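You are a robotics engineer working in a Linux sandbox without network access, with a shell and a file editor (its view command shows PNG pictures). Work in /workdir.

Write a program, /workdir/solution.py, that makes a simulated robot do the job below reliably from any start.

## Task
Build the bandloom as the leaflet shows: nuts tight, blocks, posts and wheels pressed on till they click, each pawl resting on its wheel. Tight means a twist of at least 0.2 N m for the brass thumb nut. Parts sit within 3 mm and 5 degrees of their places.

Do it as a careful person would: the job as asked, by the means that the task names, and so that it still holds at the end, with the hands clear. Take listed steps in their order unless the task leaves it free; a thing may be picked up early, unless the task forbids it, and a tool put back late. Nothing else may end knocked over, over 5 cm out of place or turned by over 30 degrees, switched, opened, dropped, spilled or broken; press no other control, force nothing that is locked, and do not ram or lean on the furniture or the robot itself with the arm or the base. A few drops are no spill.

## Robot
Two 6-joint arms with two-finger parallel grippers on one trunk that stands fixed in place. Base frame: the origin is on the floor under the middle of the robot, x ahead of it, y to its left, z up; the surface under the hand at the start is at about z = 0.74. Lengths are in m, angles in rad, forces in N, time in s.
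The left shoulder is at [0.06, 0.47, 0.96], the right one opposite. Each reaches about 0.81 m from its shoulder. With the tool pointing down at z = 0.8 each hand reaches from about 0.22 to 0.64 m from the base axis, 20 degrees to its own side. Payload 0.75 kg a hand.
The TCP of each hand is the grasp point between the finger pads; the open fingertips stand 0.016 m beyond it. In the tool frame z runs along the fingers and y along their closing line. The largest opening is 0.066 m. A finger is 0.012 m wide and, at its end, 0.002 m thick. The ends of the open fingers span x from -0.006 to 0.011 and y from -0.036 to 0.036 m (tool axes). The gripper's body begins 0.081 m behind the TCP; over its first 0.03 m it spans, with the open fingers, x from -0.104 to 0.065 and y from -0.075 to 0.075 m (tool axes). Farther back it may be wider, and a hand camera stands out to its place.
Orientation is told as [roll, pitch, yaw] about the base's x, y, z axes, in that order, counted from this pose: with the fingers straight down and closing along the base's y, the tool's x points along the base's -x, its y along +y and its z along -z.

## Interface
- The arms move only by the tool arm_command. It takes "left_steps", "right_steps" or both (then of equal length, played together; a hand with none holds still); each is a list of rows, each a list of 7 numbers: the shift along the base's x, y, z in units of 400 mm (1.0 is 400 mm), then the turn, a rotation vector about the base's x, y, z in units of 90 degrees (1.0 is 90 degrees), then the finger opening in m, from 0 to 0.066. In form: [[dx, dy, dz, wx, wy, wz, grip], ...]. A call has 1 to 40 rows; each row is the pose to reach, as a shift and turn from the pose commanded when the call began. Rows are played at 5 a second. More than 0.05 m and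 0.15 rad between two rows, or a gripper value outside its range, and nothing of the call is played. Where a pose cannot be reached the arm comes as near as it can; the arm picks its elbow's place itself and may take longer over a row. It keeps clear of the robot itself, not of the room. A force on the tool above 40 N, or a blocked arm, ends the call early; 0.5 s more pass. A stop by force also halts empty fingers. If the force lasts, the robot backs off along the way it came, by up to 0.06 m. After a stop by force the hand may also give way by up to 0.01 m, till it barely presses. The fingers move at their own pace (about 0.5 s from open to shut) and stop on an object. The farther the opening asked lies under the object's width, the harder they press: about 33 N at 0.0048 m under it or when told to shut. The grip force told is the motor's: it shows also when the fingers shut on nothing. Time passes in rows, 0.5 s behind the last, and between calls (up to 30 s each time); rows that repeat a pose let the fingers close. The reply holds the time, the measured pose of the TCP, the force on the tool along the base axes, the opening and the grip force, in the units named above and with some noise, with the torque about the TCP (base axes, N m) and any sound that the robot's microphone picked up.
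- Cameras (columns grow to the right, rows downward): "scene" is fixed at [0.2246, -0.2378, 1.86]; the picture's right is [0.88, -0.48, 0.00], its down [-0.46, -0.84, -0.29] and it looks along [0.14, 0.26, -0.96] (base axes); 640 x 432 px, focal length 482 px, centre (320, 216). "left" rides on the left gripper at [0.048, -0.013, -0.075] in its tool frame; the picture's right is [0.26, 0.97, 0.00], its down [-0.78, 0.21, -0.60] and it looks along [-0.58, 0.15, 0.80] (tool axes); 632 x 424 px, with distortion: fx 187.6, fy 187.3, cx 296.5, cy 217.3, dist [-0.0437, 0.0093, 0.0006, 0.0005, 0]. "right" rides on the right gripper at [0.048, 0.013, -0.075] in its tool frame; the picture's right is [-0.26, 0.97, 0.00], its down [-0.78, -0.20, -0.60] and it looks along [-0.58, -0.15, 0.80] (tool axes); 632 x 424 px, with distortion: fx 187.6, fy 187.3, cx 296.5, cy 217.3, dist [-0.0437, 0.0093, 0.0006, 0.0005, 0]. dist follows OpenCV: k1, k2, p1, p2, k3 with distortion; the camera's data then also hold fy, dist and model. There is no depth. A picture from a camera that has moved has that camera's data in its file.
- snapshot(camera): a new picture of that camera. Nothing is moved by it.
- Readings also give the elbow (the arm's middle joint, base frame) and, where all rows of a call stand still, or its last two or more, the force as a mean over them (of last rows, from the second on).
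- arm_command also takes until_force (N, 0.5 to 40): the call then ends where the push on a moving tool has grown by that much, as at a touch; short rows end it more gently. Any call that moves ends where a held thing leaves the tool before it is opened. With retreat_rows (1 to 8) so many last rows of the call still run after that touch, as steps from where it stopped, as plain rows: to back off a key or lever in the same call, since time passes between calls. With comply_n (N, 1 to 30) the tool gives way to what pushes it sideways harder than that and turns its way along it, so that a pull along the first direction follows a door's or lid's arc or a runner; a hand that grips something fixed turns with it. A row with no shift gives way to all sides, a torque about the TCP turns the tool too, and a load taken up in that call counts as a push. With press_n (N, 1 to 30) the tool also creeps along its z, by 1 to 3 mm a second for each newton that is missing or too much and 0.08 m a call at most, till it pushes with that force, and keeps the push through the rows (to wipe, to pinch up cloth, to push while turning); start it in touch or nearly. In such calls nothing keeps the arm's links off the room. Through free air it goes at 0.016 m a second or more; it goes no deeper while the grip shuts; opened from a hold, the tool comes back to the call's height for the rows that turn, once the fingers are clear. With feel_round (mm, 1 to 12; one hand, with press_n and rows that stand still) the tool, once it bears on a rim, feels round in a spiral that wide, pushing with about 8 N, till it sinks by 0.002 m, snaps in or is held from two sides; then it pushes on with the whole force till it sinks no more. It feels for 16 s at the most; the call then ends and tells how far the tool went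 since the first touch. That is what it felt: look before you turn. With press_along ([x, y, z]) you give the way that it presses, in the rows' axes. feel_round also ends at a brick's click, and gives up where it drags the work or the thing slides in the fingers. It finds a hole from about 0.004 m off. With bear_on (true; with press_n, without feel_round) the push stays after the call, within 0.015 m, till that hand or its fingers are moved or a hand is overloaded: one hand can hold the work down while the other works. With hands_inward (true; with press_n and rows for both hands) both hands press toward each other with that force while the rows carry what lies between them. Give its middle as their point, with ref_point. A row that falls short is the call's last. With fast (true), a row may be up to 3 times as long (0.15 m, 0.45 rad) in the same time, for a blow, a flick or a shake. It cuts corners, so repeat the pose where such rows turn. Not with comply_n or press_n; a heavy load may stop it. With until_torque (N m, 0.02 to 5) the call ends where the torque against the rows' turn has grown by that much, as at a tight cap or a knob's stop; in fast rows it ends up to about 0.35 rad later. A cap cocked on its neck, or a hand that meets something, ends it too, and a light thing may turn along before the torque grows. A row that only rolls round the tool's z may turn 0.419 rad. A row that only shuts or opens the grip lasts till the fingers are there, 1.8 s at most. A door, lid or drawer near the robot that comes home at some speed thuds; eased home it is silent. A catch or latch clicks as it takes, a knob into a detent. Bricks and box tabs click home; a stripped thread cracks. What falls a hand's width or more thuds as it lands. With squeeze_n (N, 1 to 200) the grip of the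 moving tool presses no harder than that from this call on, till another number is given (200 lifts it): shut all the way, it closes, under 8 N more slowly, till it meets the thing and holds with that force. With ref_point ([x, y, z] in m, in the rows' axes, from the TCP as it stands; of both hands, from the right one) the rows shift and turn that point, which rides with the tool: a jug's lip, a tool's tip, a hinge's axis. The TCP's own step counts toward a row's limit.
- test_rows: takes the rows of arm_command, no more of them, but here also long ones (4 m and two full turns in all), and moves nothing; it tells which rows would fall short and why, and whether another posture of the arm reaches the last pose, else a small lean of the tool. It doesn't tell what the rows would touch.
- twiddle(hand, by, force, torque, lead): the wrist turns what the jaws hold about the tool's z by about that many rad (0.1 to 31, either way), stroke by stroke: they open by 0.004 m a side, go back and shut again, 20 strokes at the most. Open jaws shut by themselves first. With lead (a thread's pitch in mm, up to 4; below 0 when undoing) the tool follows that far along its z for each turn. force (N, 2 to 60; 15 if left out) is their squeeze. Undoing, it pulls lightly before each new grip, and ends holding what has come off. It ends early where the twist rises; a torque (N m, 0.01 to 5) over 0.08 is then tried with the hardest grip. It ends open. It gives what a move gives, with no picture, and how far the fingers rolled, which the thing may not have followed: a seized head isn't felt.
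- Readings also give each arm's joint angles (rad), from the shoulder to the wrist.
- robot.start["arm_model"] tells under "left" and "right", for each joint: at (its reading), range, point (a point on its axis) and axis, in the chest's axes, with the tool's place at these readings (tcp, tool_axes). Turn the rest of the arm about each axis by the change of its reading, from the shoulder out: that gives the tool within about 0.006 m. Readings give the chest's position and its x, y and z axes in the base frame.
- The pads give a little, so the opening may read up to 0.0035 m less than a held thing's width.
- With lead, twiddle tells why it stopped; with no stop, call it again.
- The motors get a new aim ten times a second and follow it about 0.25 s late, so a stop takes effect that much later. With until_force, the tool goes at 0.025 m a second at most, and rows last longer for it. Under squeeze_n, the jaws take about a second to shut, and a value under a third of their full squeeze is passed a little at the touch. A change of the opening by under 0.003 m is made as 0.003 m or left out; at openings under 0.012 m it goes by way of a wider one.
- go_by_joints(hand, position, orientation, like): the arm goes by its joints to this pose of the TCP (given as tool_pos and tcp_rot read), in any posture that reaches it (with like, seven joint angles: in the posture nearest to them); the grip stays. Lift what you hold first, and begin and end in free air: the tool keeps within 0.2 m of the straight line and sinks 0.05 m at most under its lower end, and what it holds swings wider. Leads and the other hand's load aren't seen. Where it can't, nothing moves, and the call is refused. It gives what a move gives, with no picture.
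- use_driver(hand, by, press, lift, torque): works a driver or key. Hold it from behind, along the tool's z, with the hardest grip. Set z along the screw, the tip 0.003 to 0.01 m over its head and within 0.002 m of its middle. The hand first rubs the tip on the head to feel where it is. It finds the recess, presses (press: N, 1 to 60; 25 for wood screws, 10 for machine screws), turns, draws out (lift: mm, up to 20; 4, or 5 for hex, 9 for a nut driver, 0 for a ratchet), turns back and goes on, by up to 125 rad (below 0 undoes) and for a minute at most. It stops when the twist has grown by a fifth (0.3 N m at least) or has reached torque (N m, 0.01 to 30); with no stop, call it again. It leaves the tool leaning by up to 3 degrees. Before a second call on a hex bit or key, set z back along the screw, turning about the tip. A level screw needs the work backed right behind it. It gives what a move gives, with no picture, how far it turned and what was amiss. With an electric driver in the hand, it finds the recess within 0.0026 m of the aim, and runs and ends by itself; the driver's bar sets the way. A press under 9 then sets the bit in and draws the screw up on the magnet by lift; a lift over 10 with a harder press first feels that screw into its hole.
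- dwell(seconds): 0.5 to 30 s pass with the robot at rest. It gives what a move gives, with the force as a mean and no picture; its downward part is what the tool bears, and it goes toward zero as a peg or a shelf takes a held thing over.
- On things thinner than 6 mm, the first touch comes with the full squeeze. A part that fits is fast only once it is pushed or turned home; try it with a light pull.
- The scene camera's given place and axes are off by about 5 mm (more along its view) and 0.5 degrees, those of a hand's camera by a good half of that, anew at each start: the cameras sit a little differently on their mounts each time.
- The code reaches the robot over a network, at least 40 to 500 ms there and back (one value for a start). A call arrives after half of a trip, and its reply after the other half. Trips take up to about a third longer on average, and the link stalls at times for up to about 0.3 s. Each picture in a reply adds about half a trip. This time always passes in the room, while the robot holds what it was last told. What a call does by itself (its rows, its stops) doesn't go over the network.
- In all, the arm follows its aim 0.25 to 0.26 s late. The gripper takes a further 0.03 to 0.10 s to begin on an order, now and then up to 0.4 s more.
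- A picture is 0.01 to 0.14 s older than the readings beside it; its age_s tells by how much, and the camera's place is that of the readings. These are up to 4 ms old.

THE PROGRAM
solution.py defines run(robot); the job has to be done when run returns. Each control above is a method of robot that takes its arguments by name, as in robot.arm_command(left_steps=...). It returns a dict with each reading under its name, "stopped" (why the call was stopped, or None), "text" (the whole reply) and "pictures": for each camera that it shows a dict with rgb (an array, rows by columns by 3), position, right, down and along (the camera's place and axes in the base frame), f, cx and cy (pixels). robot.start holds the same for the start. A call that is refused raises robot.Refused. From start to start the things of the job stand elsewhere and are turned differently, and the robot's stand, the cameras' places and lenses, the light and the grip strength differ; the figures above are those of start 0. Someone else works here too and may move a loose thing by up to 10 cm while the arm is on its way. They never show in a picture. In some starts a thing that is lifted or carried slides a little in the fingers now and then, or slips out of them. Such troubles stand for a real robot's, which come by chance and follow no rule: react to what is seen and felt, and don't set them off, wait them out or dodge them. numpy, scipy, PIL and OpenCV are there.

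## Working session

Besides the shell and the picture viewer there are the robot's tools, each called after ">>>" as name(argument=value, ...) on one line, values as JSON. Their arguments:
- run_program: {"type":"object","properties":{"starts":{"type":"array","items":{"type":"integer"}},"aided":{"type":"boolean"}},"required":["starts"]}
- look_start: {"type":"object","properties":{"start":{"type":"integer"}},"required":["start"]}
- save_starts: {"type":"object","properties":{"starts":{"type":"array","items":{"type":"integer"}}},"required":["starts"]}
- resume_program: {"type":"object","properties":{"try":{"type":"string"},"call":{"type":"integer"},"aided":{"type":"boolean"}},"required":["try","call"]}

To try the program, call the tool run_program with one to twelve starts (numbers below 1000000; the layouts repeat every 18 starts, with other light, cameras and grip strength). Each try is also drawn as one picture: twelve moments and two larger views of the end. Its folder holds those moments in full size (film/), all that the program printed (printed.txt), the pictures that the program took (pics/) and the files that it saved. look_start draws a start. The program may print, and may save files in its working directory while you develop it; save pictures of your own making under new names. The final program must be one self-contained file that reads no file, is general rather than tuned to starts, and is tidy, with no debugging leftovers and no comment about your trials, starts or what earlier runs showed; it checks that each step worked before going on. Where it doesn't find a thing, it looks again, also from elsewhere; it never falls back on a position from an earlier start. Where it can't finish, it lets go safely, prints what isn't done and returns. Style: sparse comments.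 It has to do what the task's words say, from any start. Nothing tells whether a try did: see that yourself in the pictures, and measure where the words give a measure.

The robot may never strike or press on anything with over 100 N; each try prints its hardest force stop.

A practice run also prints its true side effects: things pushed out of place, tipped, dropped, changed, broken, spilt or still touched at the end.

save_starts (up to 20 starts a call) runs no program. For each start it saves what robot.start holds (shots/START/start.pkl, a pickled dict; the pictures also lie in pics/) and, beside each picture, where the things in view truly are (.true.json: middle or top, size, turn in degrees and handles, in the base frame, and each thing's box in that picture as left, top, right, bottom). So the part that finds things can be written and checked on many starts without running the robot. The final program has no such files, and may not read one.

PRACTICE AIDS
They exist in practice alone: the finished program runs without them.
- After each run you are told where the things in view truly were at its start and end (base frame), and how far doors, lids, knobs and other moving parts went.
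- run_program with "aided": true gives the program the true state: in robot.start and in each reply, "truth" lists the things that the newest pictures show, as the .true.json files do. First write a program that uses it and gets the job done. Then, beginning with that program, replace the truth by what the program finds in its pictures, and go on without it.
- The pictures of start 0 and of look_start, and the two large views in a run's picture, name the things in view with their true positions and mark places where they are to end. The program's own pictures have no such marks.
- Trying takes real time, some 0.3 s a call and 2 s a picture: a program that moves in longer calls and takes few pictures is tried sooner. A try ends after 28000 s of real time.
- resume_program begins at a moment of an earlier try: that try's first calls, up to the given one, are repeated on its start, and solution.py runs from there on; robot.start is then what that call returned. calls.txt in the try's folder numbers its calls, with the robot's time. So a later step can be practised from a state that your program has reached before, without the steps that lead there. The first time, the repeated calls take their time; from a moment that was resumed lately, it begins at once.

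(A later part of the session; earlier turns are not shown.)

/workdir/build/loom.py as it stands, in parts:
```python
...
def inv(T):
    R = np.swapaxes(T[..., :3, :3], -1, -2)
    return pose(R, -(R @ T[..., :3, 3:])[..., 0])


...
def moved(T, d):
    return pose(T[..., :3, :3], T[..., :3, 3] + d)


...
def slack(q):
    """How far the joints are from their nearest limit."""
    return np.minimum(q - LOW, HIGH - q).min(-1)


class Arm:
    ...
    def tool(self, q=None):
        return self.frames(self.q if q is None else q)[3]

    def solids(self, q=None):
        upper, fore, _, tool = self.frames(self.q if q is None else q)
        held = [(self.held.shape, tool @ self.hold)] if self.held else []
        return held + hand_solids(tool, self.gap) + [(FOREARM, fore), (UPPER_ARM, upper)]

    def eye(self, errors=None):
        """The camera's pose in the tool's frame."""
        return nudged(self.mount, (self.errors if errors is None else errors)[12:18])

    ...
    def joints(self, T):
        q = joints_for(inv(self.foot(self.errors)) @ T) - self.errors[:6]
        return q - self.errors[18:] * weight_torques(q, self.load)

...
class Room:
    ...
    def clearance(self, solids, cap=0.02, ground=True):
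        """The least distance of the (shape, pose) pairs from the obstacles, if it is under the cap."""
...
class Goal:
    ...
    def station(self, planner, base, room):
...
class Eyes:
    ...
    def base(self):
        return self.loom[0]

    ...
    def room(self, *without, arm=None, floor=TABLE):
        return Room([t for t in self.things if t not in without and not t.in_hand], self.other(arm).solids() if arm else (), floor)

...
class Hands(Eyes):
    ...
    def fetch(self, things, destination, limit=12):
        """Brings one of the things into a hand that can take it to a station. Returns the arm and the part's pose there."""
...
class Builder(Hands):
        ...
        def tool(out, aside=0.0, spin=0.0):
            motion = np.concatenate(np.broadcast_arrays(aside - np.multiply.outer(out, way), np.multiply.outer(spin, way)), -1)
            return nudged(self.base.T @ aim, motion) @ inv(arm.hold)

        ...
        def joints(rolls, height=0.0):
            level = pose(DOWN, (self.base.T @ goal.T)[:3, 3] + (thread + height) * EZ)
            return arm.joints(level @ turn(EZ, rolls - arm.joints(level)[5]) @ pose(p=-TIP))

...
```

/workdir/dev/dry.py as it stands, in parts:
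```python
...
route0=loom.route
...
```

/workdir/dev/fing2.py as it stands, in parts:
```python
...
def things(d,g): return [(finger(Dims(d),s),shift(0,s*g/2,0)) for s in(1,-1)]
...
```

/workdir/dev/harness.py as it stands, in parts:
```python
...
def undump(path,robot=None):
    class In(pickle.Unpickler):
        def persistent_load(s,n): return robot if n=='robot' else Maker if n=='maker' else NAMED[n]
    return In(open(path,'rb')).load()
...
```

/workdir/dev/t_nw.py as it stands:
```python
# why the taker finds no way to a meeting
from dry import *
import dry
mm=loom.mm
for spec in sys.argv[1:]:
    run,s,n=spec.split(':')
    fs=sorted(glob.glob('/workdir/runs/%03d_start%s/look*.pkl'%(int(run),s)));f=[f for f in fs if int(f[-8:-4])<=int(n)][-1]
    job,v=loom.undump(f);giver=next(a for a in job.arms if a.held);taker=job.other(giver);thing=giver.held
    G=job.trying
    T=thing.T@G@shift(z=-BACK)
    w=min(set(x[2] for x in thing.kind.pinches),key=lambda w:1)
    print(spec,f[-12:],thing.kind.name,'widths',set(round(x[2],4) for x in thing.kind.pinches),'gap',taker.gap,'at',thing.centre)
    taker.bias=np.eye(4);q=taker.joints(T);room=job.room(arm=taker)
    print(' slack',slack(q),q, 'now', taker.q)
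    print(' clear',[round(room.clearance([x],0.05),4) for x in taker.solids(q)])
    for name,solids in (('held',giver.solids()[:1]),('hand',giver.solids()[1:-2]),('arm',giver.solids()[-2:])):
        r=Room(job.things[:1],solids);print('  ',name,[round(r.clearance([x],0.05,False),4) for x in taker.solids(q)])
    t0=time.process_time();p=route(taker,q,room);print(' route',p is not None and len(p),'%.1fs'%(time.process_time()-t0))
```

>>> resume_program(try="050_start70", call=299)

```text
start 70: the program ran to its end; ended at 1231 s after 103 calls; force stops 0; side effects: none; picture: runs/054_start70/film.png
truly, at the start (base frame, m): band loom base middle [0.525, 0.2, 0.779], turned -90.0 degrees; eared loom side middle [0.537, 0.643, 0.794], turned 167.0 degrees; plain loom side middle [0.49, 0.475, 0.786], turned -180.0 degrees; notched brace middle [0.555, -0.118, 0.76], turned 0.0 degrees; round warp beam middle [0.554, -0.001, 0.771], turned -90.0 degrees; notched brace middle [0.555, -0.164, 0.76], turned 0.0 degrees; round warp beam middle [0.554, -0.063, 0.771], turned -90.0 degrees; orange pawl middle [0.353, -0.162, 0.755], turned -180.0 degrees; orange pawl middle [0.347, -0.126, 0.755], turned -10.0 degrees; white rigid heddle middle [0.55, 0.397, 0.794], turned -90.0 degrees; yellow weft bobbin middle [0.334, -0.287, 0.755], turned 169.0 degrees; brass thumb nut middle [0.379, 0.217, 0.756], turned 111.0 degrees; brass thumb nut middle [0.306, 0.252, 0.749], turned 34.0 degrees; black ratchet wheel middle [0.316, 0.114, 0.763], turned -118.0 degrees; black ratchet wheel middle [0.348, -0.044, 0.763], turned 72.0 degrees; bearing block middle [0.382, 0.3, 0.756], turned -32.0 degrees
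truly, at the end (base frame, m): band loom base middle [0.455, 0.213, 0.779], turned -98.0 degrees; eared loom side middle [0.37, 0.225, 0.809], turned -99.0 degrees; plain loom side middle [0.492, 0.208, 0.802], turned 82.0 degrees; notched brace middle [0.555, -0.118, 0.76], turned 0.0 degrees; round warp beam middle [0.554, -0.001, 0.771], turned -90.0 degrees; notched brace middle [0.555, -0.164, 0.76], turned 0.0 degrees; round warp beam middle [0.554, -0.063, 0.771], turned -90.0 degrees; orange pawl middle [0.353, -0.162, 0.755], turned -180.0 degrees; orange pawl middle [0.347, -0.126, 0.755], turned -10.0 degrees; white rigid heddle middle [0.55, 0.397, 0.794], turned -90.0 degrees; yellow weft bobbin middle [0.334, -0.287, 0.755], turned 169.0 degrees; brass thumb nut middle [0.386, 0.57, 0.756], turned -44.0 degrees; brass thumb nut middle [0.306, 0.252, 0.749], turned 33.0 degrees; black ratchet wheel middle [0.443, -0.313, 0.754], turned -119.0 degrees; black ratchet wheel middle [0.348, -0.044, 0.763], turned 72.0 degrees; bearing block middle [0.476, 0.574, 0.756], turned -1.0 degrees
undone ['nut', 'nut', 'brace', 'brace', 'beam', 'beam', 'block', 'block', 'block', 'block', 'wheel', 'wheel', 'pawl', 'pawl', 'post', 'post', 'bobbin', 'heddle']
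```

```bash
cd /workdir; grep -v "orient\|  loom [0-9]" runs/054_start70/trace.txt | cut -c1-170; cat /tmp/d1.txt; grep -h "plan pawl" /tmp/dry5.txt /tmp/dry11.txt /tmp/dry13.txt /tmp/dry9.txt
```

```text
[303]   loom fit 0.75 0.75 0.2 0.0 0.0 0.0 0.1 0.1
[303] lost block [0.4804 0.5718 0.7564]
[314]   near 0.74 0.74 0 1 -0 -48 -23 6
[314] refind block 0.02 [(array([0.4812, 0.5722, 0.7564]), np.float64(0.71), np.float64(0.31)), (array([0.4808, 0.5725, 0.7564]), np.float64(0.74), 1.0)]
[347] search [('eared side', array([0.5856, 0.7339, 0.7621]), np.float64(0.16))]
[347] plan eared side 6.2 ['L50', 'R50', 'L13']
[349]   seen 0.0 0.7 -0.4 9.1 -13.4 -3.9 fit 0.73
[351]   seen -0.3 0.3 0.2 -4.9 6.8 1.1 fit 0.73
[354]   close left eared side miss 0.5 -0.3 -0.7 -3.0 -0.4 0.3 gap 49.6 49.8 32.9
[356]   hold -2.9 0.3 3.6 -5.2 69.4 -5.2 fit 0.70
[356] == checkpoint 355 holding eared side cpu 28
[356] plan eared side 5.0 ['L50', 'R50', 'L13']
[359]   hold -0.2 -0.1 0.7 8.0 0.6 2.3 fit 0.67
[361]   across fit 0.76
[367]   close right eared side miss -0.9 -1.9 -0.2 6.5 -2.6 -0.6 gap 49.6 49.8 32.7
[371]   hold 1.2 1.1 -1.0 -0.8 -2.4 -6.7 fit 0.73
[371] == checkpoint 370 holding eared side cpu 29
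[371] plan eared side 2.1 ['R50', 'L13']
[373]   hold 0.1 0.2 -0.1 -0.7 -0.1 -1.2 fit 0.72
[375]   across fit 0.64
[379]   close left eared side miss 0.3 0.9 -0.3 0.4 0.2 5.7 gap 13.4 13.4 32.7
[383]   hold -1.1 0.2 0.2 -3.4 2.5 -5.5 fit 0.57
[383] == checkpoint 382 holding eared side cpu 30
[383] plan eared side 0.0 ['L13']
[385]   hold -0.6 -0.1 0.3 4.9 -5.6 2.9 fit 0.66
[385]   watch 310 17.5 ('-55 -163 96', 'lean 0.51')
[390]   hold 1.6 0.0 -0.1 -9.6 -0.8 -4.9 fit 0.47 0.58 0.38
[393]   hover 0.5 -0.0 23.0 0.4 -3.4 -1.1
[394]   tap -0.9 -2.2 13.9 -6.3 1.0 -3.1 [-2.7  1.7  0.2]
[395]   tap -0.5 -1.2 3.8 -9.6 2.6 -6.4 [ 1.1 -0.7 -0.6]
[396]   tap -0.1 -1.3 0.2 -8.6 -1.3 -8.0 [-4.7  4.4  9.6]
[398]   hold -0.7 0.1 -0.3 -3.1 -17.4 -1.0 fit 0.56 0.51 0.58
[398]   in 0.3 -0.2 0.8 -13.6 15.9 -5.8
[398] == checkpoint 396 inserted eared side cpu 32
[402]   sight 2 0.68
[402]   placed 0.2 0.0 0.1 -0.4 1.3 -1.5 eared side
[402] == checkpoint 400 placed eared side cpu 32
5 59s 882 7075 231 base [0.426 0.094] -90 str 2.6 site 5 closes 34 oor 0 []
11 62s 901 7410 239 base [0.435 0.107] -92 str 3.1 site 6 closes 36 oor 0 []
13 44s 860 6878 221 base [0.497 0.215] -95 str 1.4 site 3 closes 32 oor 0 []
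9 64s 873 7108 227 base [0.482 0.197] -6 str 6.0 site 4 closes 34 oor 0 []
[0] plan pawl 4.6 ['R17', 'L12']
[0] plan pawl 4.1 ['R17', 'L12']
[0] plan pawl 1.9 ['L12']
[0] plan pawl 4.7 ['R17', 'L12']
[0] plan pawl 4.1 ['R17', 'L12']
[0] plan pawl 1.9 ['L12']
[0] plan pawl 4.6 ['R17', 'L12']
[0] plan pawl 4.1 ['R17', 'L12']
[0] plan pawl 1.9 ['L12']
[0] plan pawl 8.3 ['R8', 'L17', 'R12']
[0] plan pawl 6.8 ['R8', 'L17', 'R12']
[0] plan pawl 4.2 ['L17', 'R12']
[0] plan pawl 2.0 ['R12']
[0] plan pawl 4.3 ['R17', 'L8']
[0] plan pawl 3.8 ['R17', 'L8']
[0] plan pawl 1.2 ['L8']
[0] plan pawl 4.3 ['R17', 'L8']
[0] plan pawl 3.8 ['R17', 'L8']
[0] plan pawl 1.2 ['L8']
[0] plan pawl 2.5 ['R50']
[0] plan pawl 0.3 ['R50']
[0] plan pawl 2.7 ['R50']
[0] plan pawl 0.5 ['R50']
```

```bash
cd /workdir; for s in 76 82 89 86 65 66 67 73 74 81 77; do echo "== $s: $(grep END runs/050_start$s/trace.txt | cut -c1-40)"; grep "MISHAP\|thud\|pop\|ADRIFT\|stopped\|shove\|mat slid\|REFUSED" runs/050_start$s/trace.txt | cut -c1-130 | head -14; done
```

```text
== 76: [1607] END cpu 262 mem 818 UNDONE []
[63]   mat slid -1.3 0.4 0.0 -0.0 -0.1 1.3
[187]   mat slid 1.1 -0.2 -0.0 -0.0 0.0 -2.4
[365] MISHAP the nut does not come tight
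[916] MISHAP no way for the left arm
== 82: [1524] END cpu 266 mem 779 UNDONE []
[593] MISHAP no way for the right arm
[631] MISHAP the fingers missed the brace
[782] MISHAP no way for the left arm
[951] MISHAP the fingers missed the block
[1343] MISHAP the post is not where it was
== 89: [1787] END cpu 297 mem 925 UNDONE []
[1094] MISHAP no way for the left arm
[1096]   mat slid -0.8 0.2 -0.0 0.0 -0.0 2.3
[1096] MISHAP no way for the left arm
[1293] MISHAP the pawl is not in its place
[1406] MISHAP no way to move the pawl
[1417] MISHAP the pawl cannot be got at
[1418] MISHAP the pawl cannot be got at
[1455] MISHAP the fingers missed the heddle
[1577] MISHAP no way to move the post
[1588] shove post 200 3.53 45 -70 0 tilt 0.55 24 -50 -4 -82 -293 -653
[1597] MISHAP no way to move the post
== 86: [1586] END cpu 402 mem 1047 UNDONE []
[707]   >> arm_command stopped in row 7 (right hand): the held thing left the tool; the commanded pose is now the measured one 
[707] MISHAP the brace slipped out
[723] MISHAP the brace cannot be got at
[724] MISHAP the brace cannot be got at
[725] MISHAP the beam cannot be got at
[726] MISHAP the brace cannot be got at
[727] MISHAP the brace cannot be got at
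[744] MISHAP no way to move the brace
[746] MISHAP the brace cannot be got at
[747] MISHAP the brace cannot be got at
[780] MISHAP no way to move the brace
[1430] MISHAP the post is not where it was
== 65: [1420] END cpu 237 mem 923 UNDONE []
== 66: [1568] END cpu 246 mem 762 UNDONE []
[1500] MISHAP the heddle is not where it was
== 67: [1604] END cpu 240 mem 923 UNDONE []
[152] MISHAP the eared side is not where it was
[251] MISHAP the nut does not come tight
[1476] MISHAP the bobbin does not go in
== 73: [1707] END cpu 250 mem 775 UNDONE []
[327] MISHAP the nut does not come tight
[548] MISHAP the nut does not come tight
[1052] MISHAP the block does not go in
== 74: [1797] END cpu 351 mem 782 UNDONE []
[299] MISHAP the nut does not come tight
[547] MISHAP the nut does not come tight
[1328]   mat slid 1.3 0.8 -0.0 0.0 -0.0 -1.6
[1480] MISHAP the right arm stopped: something is in its way
== 81: [1435] END cpu 214 mem 779 UNDONE []
[579] MISHAP the brace is not where it was
[1363] MISHAP the heddle is not where it was
== 77: [2316] END cpu 721 mem 1110 UNDONE ['paw
[84]   >> arm_command stopped in row 7 (left hand): the held thing left the tool; the commanded pose is now the measured one 
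[84] MISHAP the nut slipped out
[833] ADRIFT left 5.9 2.0 -6.7 1.6 5.9 7.3
[842] MISHAP the fingers missed the block
[1175]   mat slid 1.4 0.4 -0.0 0.1 -0.0 -2.3
[1208]   >> arm_command  heard: thud
[1208] MISHAP the pawl fell off
[1300]   >> arm_command stopped in row 4 (right hand): the held thing left the tool; the commanded pose is now the measured one 
[1300] MISHAP the pawl slipped out
[1304]   mat slid -13.2 -4.7 -0.0 0.1 -0.0 -25.0
[1425] MISHAP no pawl is to be found
[1461] MISHAP no pawl is to be found
[1497] MISHAP no pawl is to be found
[1531] MISHAP no pawl is to be found
```

```bash
cd /workdir; cat dev/seg.sh; f(){ echo "=== $1"; awk -v a=$2 -v b=$3 '{n=substr($1,2)+0} n>=a&&n<=b' runs/050_start$1/trace.txt | grep -v "orient\|  loom [0-9f]\|checkpoint" | cut -c1-${4:-140}; }; f 76 914 926; f 82 590 600; f 82 780 790; f 89 1090 1112; f 86 698 800
```

```text
#!/bin/bash
# seg.sh RUN START a b [width]
awk -v a=$3 -v b=$4 '{n=substr($1,2)+0; if(substr($1,1,1)=="[" && n>=a && n<=b) print}' /workdir/runs/$(printf %03d $1)_start$2/trace.txt | grep -v "  loom [0-9]\|== checkpoint" | sed -e 's/array(//g; s/np.float64//g; s/  */ /g' | cut -c1-${5:-120}
=== 76
[914]   hold -0.3 -0.7 -1.4 4.9 17.7 -0.7 fit 0.68
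[914] plan block 2.9 ['R11', 'L13']
[916]   hold 0.5 0.0 -0.0 11.6 82.5 18.3 fit 0.57
[916] MISHAP no way for the left arm
[918] plan block 3.8 ['R11', 'L13']
[920]   hold 0.4 -0.2 -0.4 25.8 23.1 2.5 fit 0.52
[922]   across fit 0.72
=== 82
[591]   close left brace miss -0.4 -0.3 0.1 -0.6 -0.6 2.8 gap 11.0 11.4 32.4
[593] MISHAP no way for the right arm
[596] plan brace 0.0 ['L11']
[598]   hold -0.5 0.2 -0.7 27.3 15.1 -10.1 fit 0.68
[598]   watch 52 7.0 ('-58 -270 56', 'lean 1.21')
=== 82
[780]   hold 4.0 -0.7 0.5 21.6 -44.1 -10.3 fit 0.66
[780] plan block 2.7 ['R11', 'L13']
[782]   hold 1.3 0.5 -2.5 2.5 49.4 30.7 fit 0.58
[782] MISHAP no way for the left arm
[784] plan block 3.4 ['R11', 'L13']
[786]   hold 0.1 0.2 -0.3 -4.9 14.3 -5.6 fit 0.61
[788]   across fit 0.73
=== 89
[1092]   close left wheel miss 0.3 0.4 0.6 -3.8 -0.4 1.6 gap 30.0 30.8 32.9
[1094]   hold 0.2 -0.1 0.6 -12.0 22.3 -12.3 fit 0.65
[1094] plan wheel 1.6 ['L30']
[1094] MISHAP no way for the left arm
[1096]   mat slid -0.8 0.2 -0.0 0.0 -0.0 2.3
[1096] plan wheel 1.2 ['L30']
[1096] MISHAP no way for the left arm
[1097] aside [ 0.3574 -0.3132  0.    ] 1000 1000 1000 1000 1000 1000 1000 1000 1000 1000 1000 1000 [0.91 0.91 0.91 0.91 0.91 0.91 0.91 0.91 
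[1097] plan wheel 6.4 ['L30', 'R46', 'L28', 'R31']
[1099]   hold 0.1 0.2 0.2 -13.8 -9.2 -12.4 fit 0.60
[1101]   across fit 0.40
[1105]   close right wheel miss 0.5 0.1 -0.1 -1.7 0.2 -4.4 gap 46.1 46.0 32.8
[1109]   hold -2.6 -0.8 1.2 -2.3 34.4 1.5 fit 0.66
[1109] plan wheel 4.4 ['R46', 'L28', 'R31']
[1112]   hold -0.0 -0.1 0.1 -0.1 3.6 0.1 fit 0.66
=== 86
[698]   seen 0.1 -0.2 -0.1 -5.8 -7.0 -1.7 fit 0.73
[704]   close right brace miss 0.5 -0.3 -0.4 1.9 2.6 -0.1 gap 11.2 11.4 28.2
[706]   hold -0.8 0.0 -0.2 -19.3 -5.4 -15.1 fit 0.75
[706] plan brace 0.5 ['R11']
[707]   >> arm_command stopped in row 7 (right hand): the held thing left the tool; the commanded pose is now the measured one 
[707] MISHAP the brace slipped out
[711] lost brace [ 0.5289 -0.0848  0.7598]
[723]   near 0.59 0.59 3 -47 0 -28 22 19
[723] refind brace 0.02 [(array([ 0.5541, -0.1316,  0.7591]), np.float64(0.72), np.float64(0.2)), (array([ 0.5319, -0.1317,  0.7599]), np.fl
[723] plan brace 12.0 []
[723] aside [0.5022 0.4103 0.    ] 1000 1000 20 4 20 48 1000 1000 20 4 20 48 [0.93 0.93 1.18 2.45 1.19 0.93 0.93 0.93 1.18 2.45 1.19 0.93]
[723] plan brace 6.0 []
[723] MISHAP the brace cannot be got at
[724] plan brace 12.0 []
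[724] aside [0.5022 0.4103 0.    ] 1000 1000 20 4 20 48 1000 1000 20 4 20 48 [0.93 0.93 1.18 2.45 1.19 0.93 0.93 0.93 1.18 2.45 1.19 0.93]
[724] plan brace 7.0 []
[724] MISHAP the brace cannot be got at
[725] plan brace 12.0 []
[725] aside [0.5022 0.4103 0.    ] 1000 1000 17 0 17 46 1000 1000 22 5 22 49 [0.93 0.93 1.2  2.86 1.21 0.93 0.93 0.93 1.16 2.34 1.16 0.93]
[725] plan beam 8.0 []
[725] MISHAP the beam cannot be got at
[726] plan brace 12.0 []
[726] aside [0.5022 0.4103 0.    ] 1000 1000 20 4 20 48 1000 1000 20 4 20 48 [0.93 0.93 1.18 2.47 1.19 0.93 0.93 0.93 1.18 2.47 1.19 0.93]
[726] plan brace 9.0 []
[726] MISHAP the brace cannot be got at
[727] plan brace 12.0 []
[727] aside [0.5022 0.4103 0.    ] 1000 1000 20 4 20 48 1000 1000 20 4 20 48 [0.93 0.93 1.18 2.47 1.19 0.93 0.93 0.93 1.18 2.47 1.19 0.93]
[727] plan brace 10.0 []
[727] MISHAP the brace cannot be got at
[728] plan brace 12.0 []
[728] aside [ 0.4914 -0.2498  0.    ] 46 47 48 1000 47 46 46 47 48 1000 47 46 [0.78 0.78 0.78 0.78 0.78 0.78 0.78 0.78 0.78 0.78 0.78 0.78]
[728] plan block 0.7 ['R27']
[730]   seen 0.3 -0.4 0.1 11.8 -22.5 -4.4 fit 0.68
[732]   seen 0.2 0.1 0.1 7.0 -9.7 0.8 fit 0.65
[736]   close right block miss -0.1 -0.6 0.3 2.3 -1.2 4.1 gap 26.8 27.4 27.6
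[738]   hold -2.8 -0.1 0.4 -20.1 52.1 -13.5 fit 0.59
[738] plan block 0.0 ['R27']
[740]   hold -1.2 -0.9 -0.2 25.1 -91.2 21.9 fit 0.63
[744] MISHAP no way to move the brace
[746] plan brace 12.0 []
[746] aside [0.5022 0.4103 0.    ] 1000 1000 20 4 20 48 1000 1000 20 4 20 48 [0.93 0.93 1.18 2.47 1.19 0.93 0.93 0.93 1.18 2.47 1.19 0.93]
[746] plan brace 12.0 []
[746] MISHAP the brace cannot be got at
[747] plan brace 12.0 []
[747] aside [0.5022 0.4103 0.    ] 1000 1000 20 4 20 48 1000 1000 20 4 20 48 [0.93 0.93 1.18 2.47 1.19 0.93 0.93 0.93 1.18 2.47 1.19 0.93]
[747] plan brace 12.0 []
[747] MISHAP the brace cannot be got at
[748] plan brace 12.0 []
[748] aside [0.5022 0.4103 0.    ] 1000 1000 15 0 19 49 1000 1000 20 5 24 1000 [0.93 0.93 1.22 2.86 1.19 0.93 0.93 0.93 1.18 2.35 1.14 0.93]
[748] plan beam 8.8 ['R28', 'L28']
[750]   seen 1.2 0.5 -0.7 1.3 17.2 14.8 fit 0.77
[752]   seen -0.0 0.0 -0.3 4.0 1.8 1.1 fit 0.76
[758]   close right beam miss -0.6 -0.8 1.5 0.8 -1.8 -0.2 gap 26.6 28.4 28.1
[760]   hold -2.4 -0.7 -0.5 -1.1 9.3 4.3 fit 0.71
[760] plan beam 2.2 ['R27', 'L28']
[762]   hold 0.3 -0.3 0.5 1.1 -8.1 -4.0 fit 0.67
[764]   across fit 0.66
[770]   close left beam miss 1.3 1.1 0.5 -2.9 3.3 -2.9 gap 26.6 28.4 28.2
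[774]   hold 0.8 -0.5 -0.8 -0.0 3.3 2.4 fit 0.61
[774] plan beam 0.0 ['L27']
[776]   hold 0.8 -0.1 -0.6 0.0 -2.4 0.8 fit 0.68
[780] MISHAP no way to move the brace
[782] lost beam [0.5014 0.4092 0.7627]
[793]   near 0.77 0.77 -6 -2 1 65 -55 14
[793] refind beam 0.02 [(array([0.4959, 0.4069, 0.7635]), np.float64(0.74), np.float64(0.25)), (array([0.4958, 0.4069, 0.7637]), np.float64(
[793] plan brace 8.7 ['R11', 'L11', 'R11']
[795]   seen -0.1 -0.2 0.2 -0.7 -1.6 2.0 fit 0.69
[797]   seen -0.4 0.0 0.1 1.9 0.8 1.4 fit 0.71
```

```bash
cd /workdir/dev; cat > t_nw2.py <<'EOF'
# why the arm finds no way to the pose before an insertion
from dry import *
import dry
mm=loom.mm
for spec in sys.argv[1:]:
    run,s,n=spec.split(':')
    job,v=loom.undump('/workdir/runs/%03d_start%s/look%04d.pkl'%(int(run),s,int(n)));arm=next(a for a in job.arms if a.held);goal=next(g for g in job.goals if not g.done)
    job.rng=np.random.default_rng(0)
    arm,T=job.fetch(job.held,lambda planner:goal.station(planner,job.base,job.room()))
    way=job.base.T[:3,:3]@goal.way;U=moved(T,-way*(goal.depth+.014))@inv(arm.hold);arm.bias=np.eye(4);q=arm.joints(U);room=job.room(arm=arm)
    print(spec,'from',arm.tool()[:3,3],arm.q,'\n to',U[:3,3],q,'slack %.3f'%slack(q),'mat',job.things[0].T[0,3])
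    print(' clear',[round(room.clearance([x],0.05),4) for x in arm.solids()[:-1]],[round(room.clearance([x],0.05),4) for x in arm.solids(q)[:-1]])
    t0=time.process_time();p=route0(arm,q,room);print(' route',p is not None and len(p),'%.1fs'%(time.process_time()-t0))
EOF
python t_nw2.py 50:89:1094 46:53:1069; python t_nw.py 50:76:916 50:82:782
```

```text
50:89:1094 from [ 0.305  -0.0856  0.8001] [-1.0169  0.8847  1.19   -0.7023  0.7934 -1.3425] 
 to [0.5597 0.3714 0.8254] [ 0.0599  0.7232  1.4813 -0.8568  1.097   2.0415] slack 0.487 mat 0.488048057469877
 clear [np.float64(0.0301), 0.0324, 0.0367, 0.0357, 0.05] [0.014, 0.0334, -0.0045, -0.0018, 0.05]
 route False 0.0s
46:53:1069 from [ 0.3034 -0.0797  0.805 ] [-1.036   0.7892  1.3952 -0.8415  0.5553 -1.3437] 
 to [0.6188 0.3652 0.8284] [ 0.0405  0.9788  0.9561 -0.7583  1.3494  1.9019] slack 0.231 mat 0.48792500116922133
 clear [np.float64(0.0326), 0.0275, 0.0409, 0.0399, 0.05] [0.014, 0.0463, -0.0029, -0.0032, 0.05]
 route False 0.0s
50:76:916 look0916.pkl block widths {0.0134, 0.0274, 0.0318, 0.0118, 0.0136} gap 0.066 at [ 0.4727 -0.0719  0.9107]
 slack -0.1555673354332181 [-0.8131  0.5872  1.356  -0.7406  0.4781  3.1556] now [-1.1398 -0.2737  2.0704  0.0385  1.3393  0.0652]
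 clear [0.05, 0.0346, 0.0344, 0.05, -0.0534]
   held [0.05, 0.0347, 0.0344, 0.05, -0.0534]
   hand [0.05, 0.0346, 0.0499, 0.05, -0.0534]
   arm [0.05, 0.05, 0.05, 0.05, -0.0534]
 route False 0.0s
50:82:782 look0782.pkl block widths {0.0134, 0.0274, 0.0318, 0.0118, 0.0136} gap 0.0661 at [ 0.4676 -0.0718  0.9114]
 slack -0.008802904637779996 [-0.8047  0.5794  1.3942 -0.9117  0.511  -3.0088] now [-1.1311 -0.2789  2.0734  0.0574  1.3551  0.0183]
 clear [0.05, 0.036, 0.0335, 0.05, -0.0523]
   held [0.05, 0.036, 0.0335, 0.05, -0.0523]
   hand [0.05, 0.0438, 0.05, 0.05, -0.0523]
   arm [0.05, 0.05, 0.05, 0.05, -0.0523]
 route False 0.0s
```

```bash
cd /workdir; wc -l src/*.py; cat src/h_plan.py
```

```text
   276 src/a_geom.py
   199 src/b_parts.py
   246 src/c_see.py
   230 src/d_arm.py
   118 src/e_calibrate.py
   378 src/f_find.py
   113 src/g_room.py
   229 src/h_plan.py
   357 src/i_eyes.py
   232 src/j_hands.py
   362 src/k_build.py
    74 src/l_run.py
  2814 total


# ---------------------------------------------------------------- planning grasps

TIP = np.array([3.9, 0, 15.8]) * MM
BITES = {0.002: 0.5, 0.005: 0.1, 0.009: 0.0}
SPARE, BACK = 0.005, 0.035
PRESSED = BLOCK, POST, WHEEL
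RAISED = np.radians([45, 30, 54, 63, 72])
WEDGE = Shape().solid(np.concatenate([FINGERS[0].hulls[0] / MM + (0, y, 0) for y in (0, SPARE / MM)])).done()
WEDGE_EDGES = np.concatenate([np.linspace(a, b, 10) for a, b in (((9, 0, 16), (17, 5, -27)), ((-1, 0, 16), (-16, 4, -27)),
                                                                 ((9, 7, 16), (17, 25, -27)), ((-1, 7, 16), (-16, 23, -27)))]) * MM
PALM_POINTS = np.float32(np.r_[grid((-25, 28), (-75, -35, 35, 75), [-70]), grid((-118, -70), (-24, 24), [-88]), grid([67], (-25, 25), [-70])] * MM)
# Where a part is passed on: at best low and far from the table's edge, in case it drops.
MEETINGS = np.array([pose(expm(w), (x, -0.07 - 0.04 * (w[0] > 0), z))
                     for x, z in sorted(grid((0.47, 0.42, 0.37), (0.84, 0.87, 0.91, 0.95)), key=lambda place: place[1] - place[0])
                     for w in ((0, 0, 0), (0.3, 0, 0), (0, -0.4, 0), (0, 0.4, 0), (-0.3, 0, 0), (0, 0, 0.4), (0, 0, -0.4))])


class Goal:
    """Where a part belongs in the base's frame, and the way it goes in and how deep.

    play is how far it may stand out when it is let go, slides whether it is free along y.
    out, aside and spin tell how it was last seen to stand.
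    """

    def __init__(self, kind, T, depth, way=-EZ):
        self.kind, self.T, self.depth, self.way = kind, T, depth * MM, way
        self.thing, self.done, self.clicked, self.presses, self.out, self.aside, self.spin = None, False, False, 0, 0.0, 0.0, 0.0
        self.play, self.slides = {NUT: 0.008, BLOCK: 0.009, HEDDLE: 0.008}.get(kind, 0.0045), kind in (BLOCK, POST, HEDDLE)

    def admits(self, T):
        """Whether a part at this pose in the base's frame is in its place, or as far in as it gets before it is driven home."""
        off = diff(self.kind.nearest(T, self.T), self.T).reshape(2, 3)
        (self.aside, tilt), (self.out, self.spin) = np.linalg.norm(np.cross(off, self.way), axis=1), -off @ self.way
        log('say', '  placed', mm(off), self.kind.name)  #dbg
        aside = norm(off[0] * (1, 0.5, 0)) if self.kind in (BLOCK, POST) else self.aside
        return (aside < (0.0023 if self.kind is HEDDLE else 0.003) and tilt * self.kind.shape.radius < 0.005 and abs(self.spin) < 0.25
                and -0.003 < self.out < (0.009 if self.kind in (NUT, PAWL, *PRESSED) else 0.003))

    def station(self, planner, base, room):
        way = base.T[:3, :3] @ self.way
        station = Station(planner, self.poses(base), room, -way * (self.depth + 0.006), way, {NUT: 100, BLOCK: 3, POST: 3}.get(self.kind, 0.6))
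        station.cost[..., planner.widths < 0.02] += np.inf if self.kind is NUT else 0
        station.cost[..., planner.widths > 0.02] += 1.5 if self.kind in (BLOCK, POST) else 0
        if self.kind is PAWL:
            # Let go by its arm, a pawl rests on a finger, which must not draw back along the pin.
            lengthways = (station.tools[..., :3, 2] @ way - 0.55).clip(0) * (planner.widths < 0.0095)
            station.cost += 2 * (RAISED[:, None] - 0.8).clip(0) + 12 * lengthways
        return station

    def poses(self, base):
        """The poses in which the part may be let go: a pawl raised, the bobbin half way down its spindle."""
        turns = turn(EZ, RAISED) if self.kind is PAWL else self.kind.same
        return base.T @ self.T @ at_mm(z=22 * (self.kind is BOBBIN)) @ turns


def goals():
    """The parts' places, in the leaflet's order."""
    across, ends, sides = turn(EZ, PI / 2), (-1, 1), (1, -1)
    return [Goal(PLAIN, at_mm(0, MID + 82) @ turn(EZ, PI), 21), Goal(EARED, at_mm(0, MID - 82), 21),
            *[Goal(NUT, at_mm(0, MID + 40 * s, 16.6), 11.2) for s in sides],
            *[Goal(BRACE, at_mm(55 * e, MID, 30) @ across, 20) for e in ends],
            *[Goal(BEAM, at_mm(115 * e, MID, 51) @ UPRIGHT, 30) for e in ends],
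            *[Goal(BLOCK, at_mm(115 * e, MID + 82 * s, 74.8), 17.3) for s in sides for e in ends],
            *[Goal(WHEEL, at_mm(115 * e, MID - 92.5, 51) @ UPRIGHT, 14.6, EY) for e in ends],
            *[Goal(PAWL, at_mm(82 * e, MID - 96.5, 79.5) @ UPRIGHT @ turn(EY, PI * (e < 0)), 16.5, EY) for e in ends],
            *[Goal(POST, at_mm(0, MID + 82 * s, 49.8), 11.7) for s in sides],
            Goal(BOBBIN, at_mm(70, 95.6, 27.5), 24), Goal(HEDDLE, at_mm(0, MID, 99.2) @ across, 14)]


@functools.cache
def grasps(kind):
    """Tool poses in the part's frame, one for each set that its symmetry makes alike, with their widths and costs."""
    rows, skin, tip = [], kind.shape.skin(0.003), TIP * (0.2 if kind is NUT else 0.8, 1, 1)
    for (p, axis, width), (bite, cost) in itertools.product(kind.pinches, BITES.items()):
        poses = (pose(swing(EY, axis), p) @ turn(EY, np.arange(24) * PI / 12)[:, None] @ HALF_TURN @ pose(p=bite * EZ - tip)).reshape(-1, 4, 4)
        lever = norm(np.cross(kind.centre - p, axis))
        for G in poses:
            P = apply(inv(G), skin)
            P[:, 1] = abs(P[:, 1])
            if PALM.distance(P[::4]).min() > 0.01 and FINGERS[0].distance(P - (width / 2 + 0.002) * EY).min() > 0.0008:
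                bulge = kind.round * (1 - axis[2]) * (1 - G[2, 2] ** 2)
                rows.append((G, width, cost * (1 + 6 * bulge) + 150 * kind.mass * lever + 1.5 * (width > 0.05)))
    G, widths, costs = map(np.array, zip(*rows))
    copies = np.unique((kind.same[:, None] @ G).reshape(-1, 16).round(4) + 0.0, axis=0, return_inverse=True)[1].reshape(-1, len(G))
    keep = np.sort(np.unique(copies.min(0), return_index=True)[1])
    return G[keep], widths[keep], costs[keep]


def tightness(gap):
    return np.where(gap > 0.001, 0.3 * (0.004 / np.clip(gap, 0.001, 0.01)) ** 2 - 0.048, np.inf)


def awkwardness(q):
    """A cost for joints near their limits."""
    room = slack(q)
    return np.where(room > 0.02, 0.03 / np.clip(room, 0.02, 0.3) - 0.1, np.inf)


class Station:
    """What each arm's grasps cost for a part at any of some poses; `entry` leads out of its place.

    A skew is a roll about the tool's x and a turn about the vertical, which the part follows as the fingers close, and a rise.
    The costs are first guessed, and raised by a check for collisions when a plan relies on them.
    """

    def __init__(self, planner, poses, room, entry, way=-EZ, strictness=0.4, skews=np.zeros((1, 3))):
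        self.planner, self.room, self.entry = planner, room, entry
        self.poses, (rolls, yaws, rises) = np.tile(poses, (len(skews), 1, 1)), np.repeat(skews, len(poses), 0).T
        tips = moved(self.poses, np.outer(rises, EZ))[:, None] @ planner.grasps @ pose(p=TIP)
        self.tools = pose(expm(np.outer(yaws, EZ))[:, None] @ tips[..., :3, :3], tips[..., :3, 3]) @ turn(EX, rolls)[:, None] @ pose(p=-TIP)
        self.gaps = planner.widths + 2 * SPARE + 0.04 * abs(yaws)[:, None]
        self.cost, self.checked = np.full((2,) + self.gaps.shape, np.inf), set()
        s, g = np.nonzero((self.tools[..., 2, 2] < -0.2) & (self.gaps < WIDEST + 0.001))
        T = self.tools[s, g]
        tips = WEDGE_EDGES[::10] + (self.gaps[s, g, None, None] / 2 - SPARE) * EY
        tips = apply(T, np.concatenate([tips, tips * (1, -1, 1)], 1))
        height = (tips[..., 2] - level_at(room.things, tips)).min(1)
        cost = np.where(height > 0.0005, 0.0003 / height.clip(0.0005, 0.003) - 0.1, np.inf) + strictness * angle(T[:, :3, 2], way) ** 2
        lever = np.linalg.norm(apply(planner.grasps[g], TIP) - planner.kind.centre, axis=1)
        cost += 8 * abs(rolls[s]) + 5 * abs(yaws[s]) * np.maximum(lever / 0.012, 1) ** 2 + 400 * rises[s]
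        for a, arm in enumerate(planner.arms):
            q = arm.joints(np.array([T, moved(T, entry), T @ shift(z=-BACK)]))
            self.cost[a, s, g] = cost + awkwardness(q).max(0) + np.where(abs(q - q[0]).max((0, 2)) < 1, 0, np.inf)

    def best(self, a, g):
        """The poses of the part and of the tool, and the fingers' opening."""
        s = np.argmin(self.cost[a, :, g])
        return self.poses[s], self.tools[s, g], self.gaps[s, g]

    def confirm(self, a, g):
        s = np.argmin(self.cost[a, :, g])
        if (a, s, g) in self.checked:
            return True
        T, arm, width = self.tools[s, g], self.planner.arms[a], self.planner.widths[g]
        hand = hand_solids(T, self.gaps[s, g])
        gap = self.room.clearance(hand[1:] + hand_solids(T, width)[1:] + hand_solids(moved(T, self.entry * 0.7), width)[1:], 0.01, False)
        bulk = [(PALM, T), (PALM, moved(T, self.entry * 1.4)), (PALM, T @ shift(z=-BACK)), (FOREARM, arm.frames(arm.joints(T))[1])]
        gap = min(gap, self.room.clearance(bulk, 0.015) - 0.005) if gap > 0 else gap
        self.cost[a, s, g] += tightness(gap)
        self.checked.add((a, s, g))
        return False


class Planner:
    """Finds chains of grasps that bring a part from one station to another, passing it from hand to hand on the way.

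    If the part is held, that grasp is added as the last one. Grasps like the shunned ones cost more.
    """

    def __init__(self, arms, kind, room, shunned):
        self.arms, self.kind, self.room, self.skip = arms, kind, room, 3 * len(shunned)
        self.grasps, self.widths, self.own = grasps(kind)
        for G in shunned[-6:]:
            self.own = self.own + 1.2 * np.exp(-(((kind.same[:, None] @ self.grasps - G) * (2, 2, 2, 80)) ** 2).sum((2, 3)).min(0))
        self.holding = np.full((2, len(self.own) + 1), np.inf)
        for a, arm in enumerate(arms):
            if arm.held:
                self.grasps, self.widths, self.own = np.r_[self.grasps, [inv(arm.hold)]], np.r_[self.widths, arm.width], np.r_[self.own, 0]
                self.holding[a, -1] = 0
        self.copies = kind.same[::1 + kind.round]
        facing = self.grasps[:, :3, 2] @ np.swapaxes((self.copies[:, None] @ self.grasps)[..., :3, 2], 1, 2)
        self.passes, self.which, self.meetings = np.float32(self.passing(facing).min(0)), {}, {}

    @staticmethod
    def passing(facing):
        """The least cost of a handover, from the cosine of the angle between the hands."""
        return np.where((facing < 0.7) & (facing > -0.9), 2 + 0.5 * (facing + 0.3) ** 2, np.inf)

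    def check_fingers(self, g):
        """Raises the costs of handovers from this grasp by how near the fingers come."""
        T = np.float32(inv(self.grasps[g]) @ self.copies[:, None] @ self.grasps)
        cost = self.passing(T[..., 2, 2])
        s, h = np.nonzero(np.isfinite(cost) & (T[..., 2, 2] > -0.15))
        cost[s, h] += tightness(PALM.distance(apply(T[s, h], PALM_POINTS).reshape(-1, 3)).reshape(len(s), -1).min(1, initial=1) - 0.011)
        s, h = np.nonzero(cost < np.inf)
        P = np.float32(WEDGE_EDGES + self.widths[h, None, None] / 2 * EY)
        P = apply(T[s, h], np.concatenate([P, P * np.float32([1, -1, 1])], 1))
        P[..., 1] = abs(P[..., 1]) - self.widths[g] / 2
        cost[s, h] += 2 * tightness(WEDGE.distance(P.reshape(-1, 3)).reshape(P.shape[:2]).min(1, initial=1) - 0.001)
        self.passes[g] = self.passes[:, g] = np.maximum(self.passes[g], cost.min(0))
        self.which[g] = cost.argmin(0)

    def meeting(self, a, g, h):
        """A pose of the part in which arm a can pass it on, and the other hand's pose in the part's frame; or None."""
        tools = [self.grasps[g], self.copies[self.which[g][h]] @ self.grasps[h]]
        solids = [s for G, i in zip(tools, (g, h)) for s in hand_solids(G, self.widths[i] + 2 * SPARE)]
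        if PALM.distance(apply(inv(tools[0]) @ tools[1], PALM.skin(0.012))).min() < 0.012:
            return None
        for (G, i), (H, j) in itertools.permutations(zip(tools, (g, h))):
            drawn = [s for back in (0.4, 0.7, 1) for s in hand_solids(G @ shift(z=-back * BACK), self.widths[i] + 2 * SPARE)]
            if Room([], hand_solids(H, self.widths[j])).clearance(drawn, 0.003, False) < 0.003:
                return None
        up, left = -unit(tools[0][:3, 2] + tools[1][:3, 2]), unit(tools[1][:3, 2] - tools[0][:3, 2]) * self.arms[a].sign
        poses, pair = MEETINGS @ inv(pose(np.array([np.cross(left, up), left, up]).T, self.kind.centre)), (self.arms[a], self.arms[1 - a])
        poses = poses[np.min([slack(arm.joints(poses @ G @ shift(z=-d))) for arm, G in zip(pair, tools) for d in (0, BACK)], 0) > 0.1]
        for T in np.roll(poses, -self.skip, 0):
            forearms = [(FOREARM, arm.frames(arm.joints(T @ G))[1]) for arm, G in zip(pair, tools)]
            if self.room.clearance([(shape, T @ U) for shape, U in solids + [(self.kind.shape, np.eye(4))]] + forearms, 0.03) >= 0.03:
                return T, tools[1]
        return None

    def confirm(self, a, g, h):
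        if g not in self.which:
            return self.check_fingers(g)
        if (a, g, h) not in self.meetings:
            self.meetings[a, g, h] = self.meeting(a, g, h)
        if not self.meetings[a, g, h]:
            self.passes[g, h] = np.inf
        return self.meetings[a, g, h]

    def chain(self, start, end, limit=12):
        """The cost and the (arm, grasp) links of the cheapest chain; without a start it begins with the grasp that holds."""
        for _ in range(3000):
            first, ahead = start.cost.min(1) if start else self.holding, [np.float32(end.cost.min(1) + self.own)]
            while len(ahead) < 4 and min(limit, (first + ahead).min()) > first.min() + ahead[0].min() + 2 * len(ahead):
                ahead.append((self.passes + ahead[-1][::-1, None]).min(2) + np.float32(self.own))
            total = first + ahead
            n, a, g = best_of(-total)
            if not total[n, a, g] < limit:
                break
            links = [(a, g)]
            for rest in ahead[:n][::-1]:
                links.append((1 - a, np.argmin(self.passes[g] + rest[1 - a])))
                a, g = links[-1]
            if all([not start or start.confirm(*links[0]), end.confirm(a, g)]) and all(self.confirm(*p, q[1]) for p, q in zip(links, links[1:])):
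                return total.min(), links
        return np.inf, []
```

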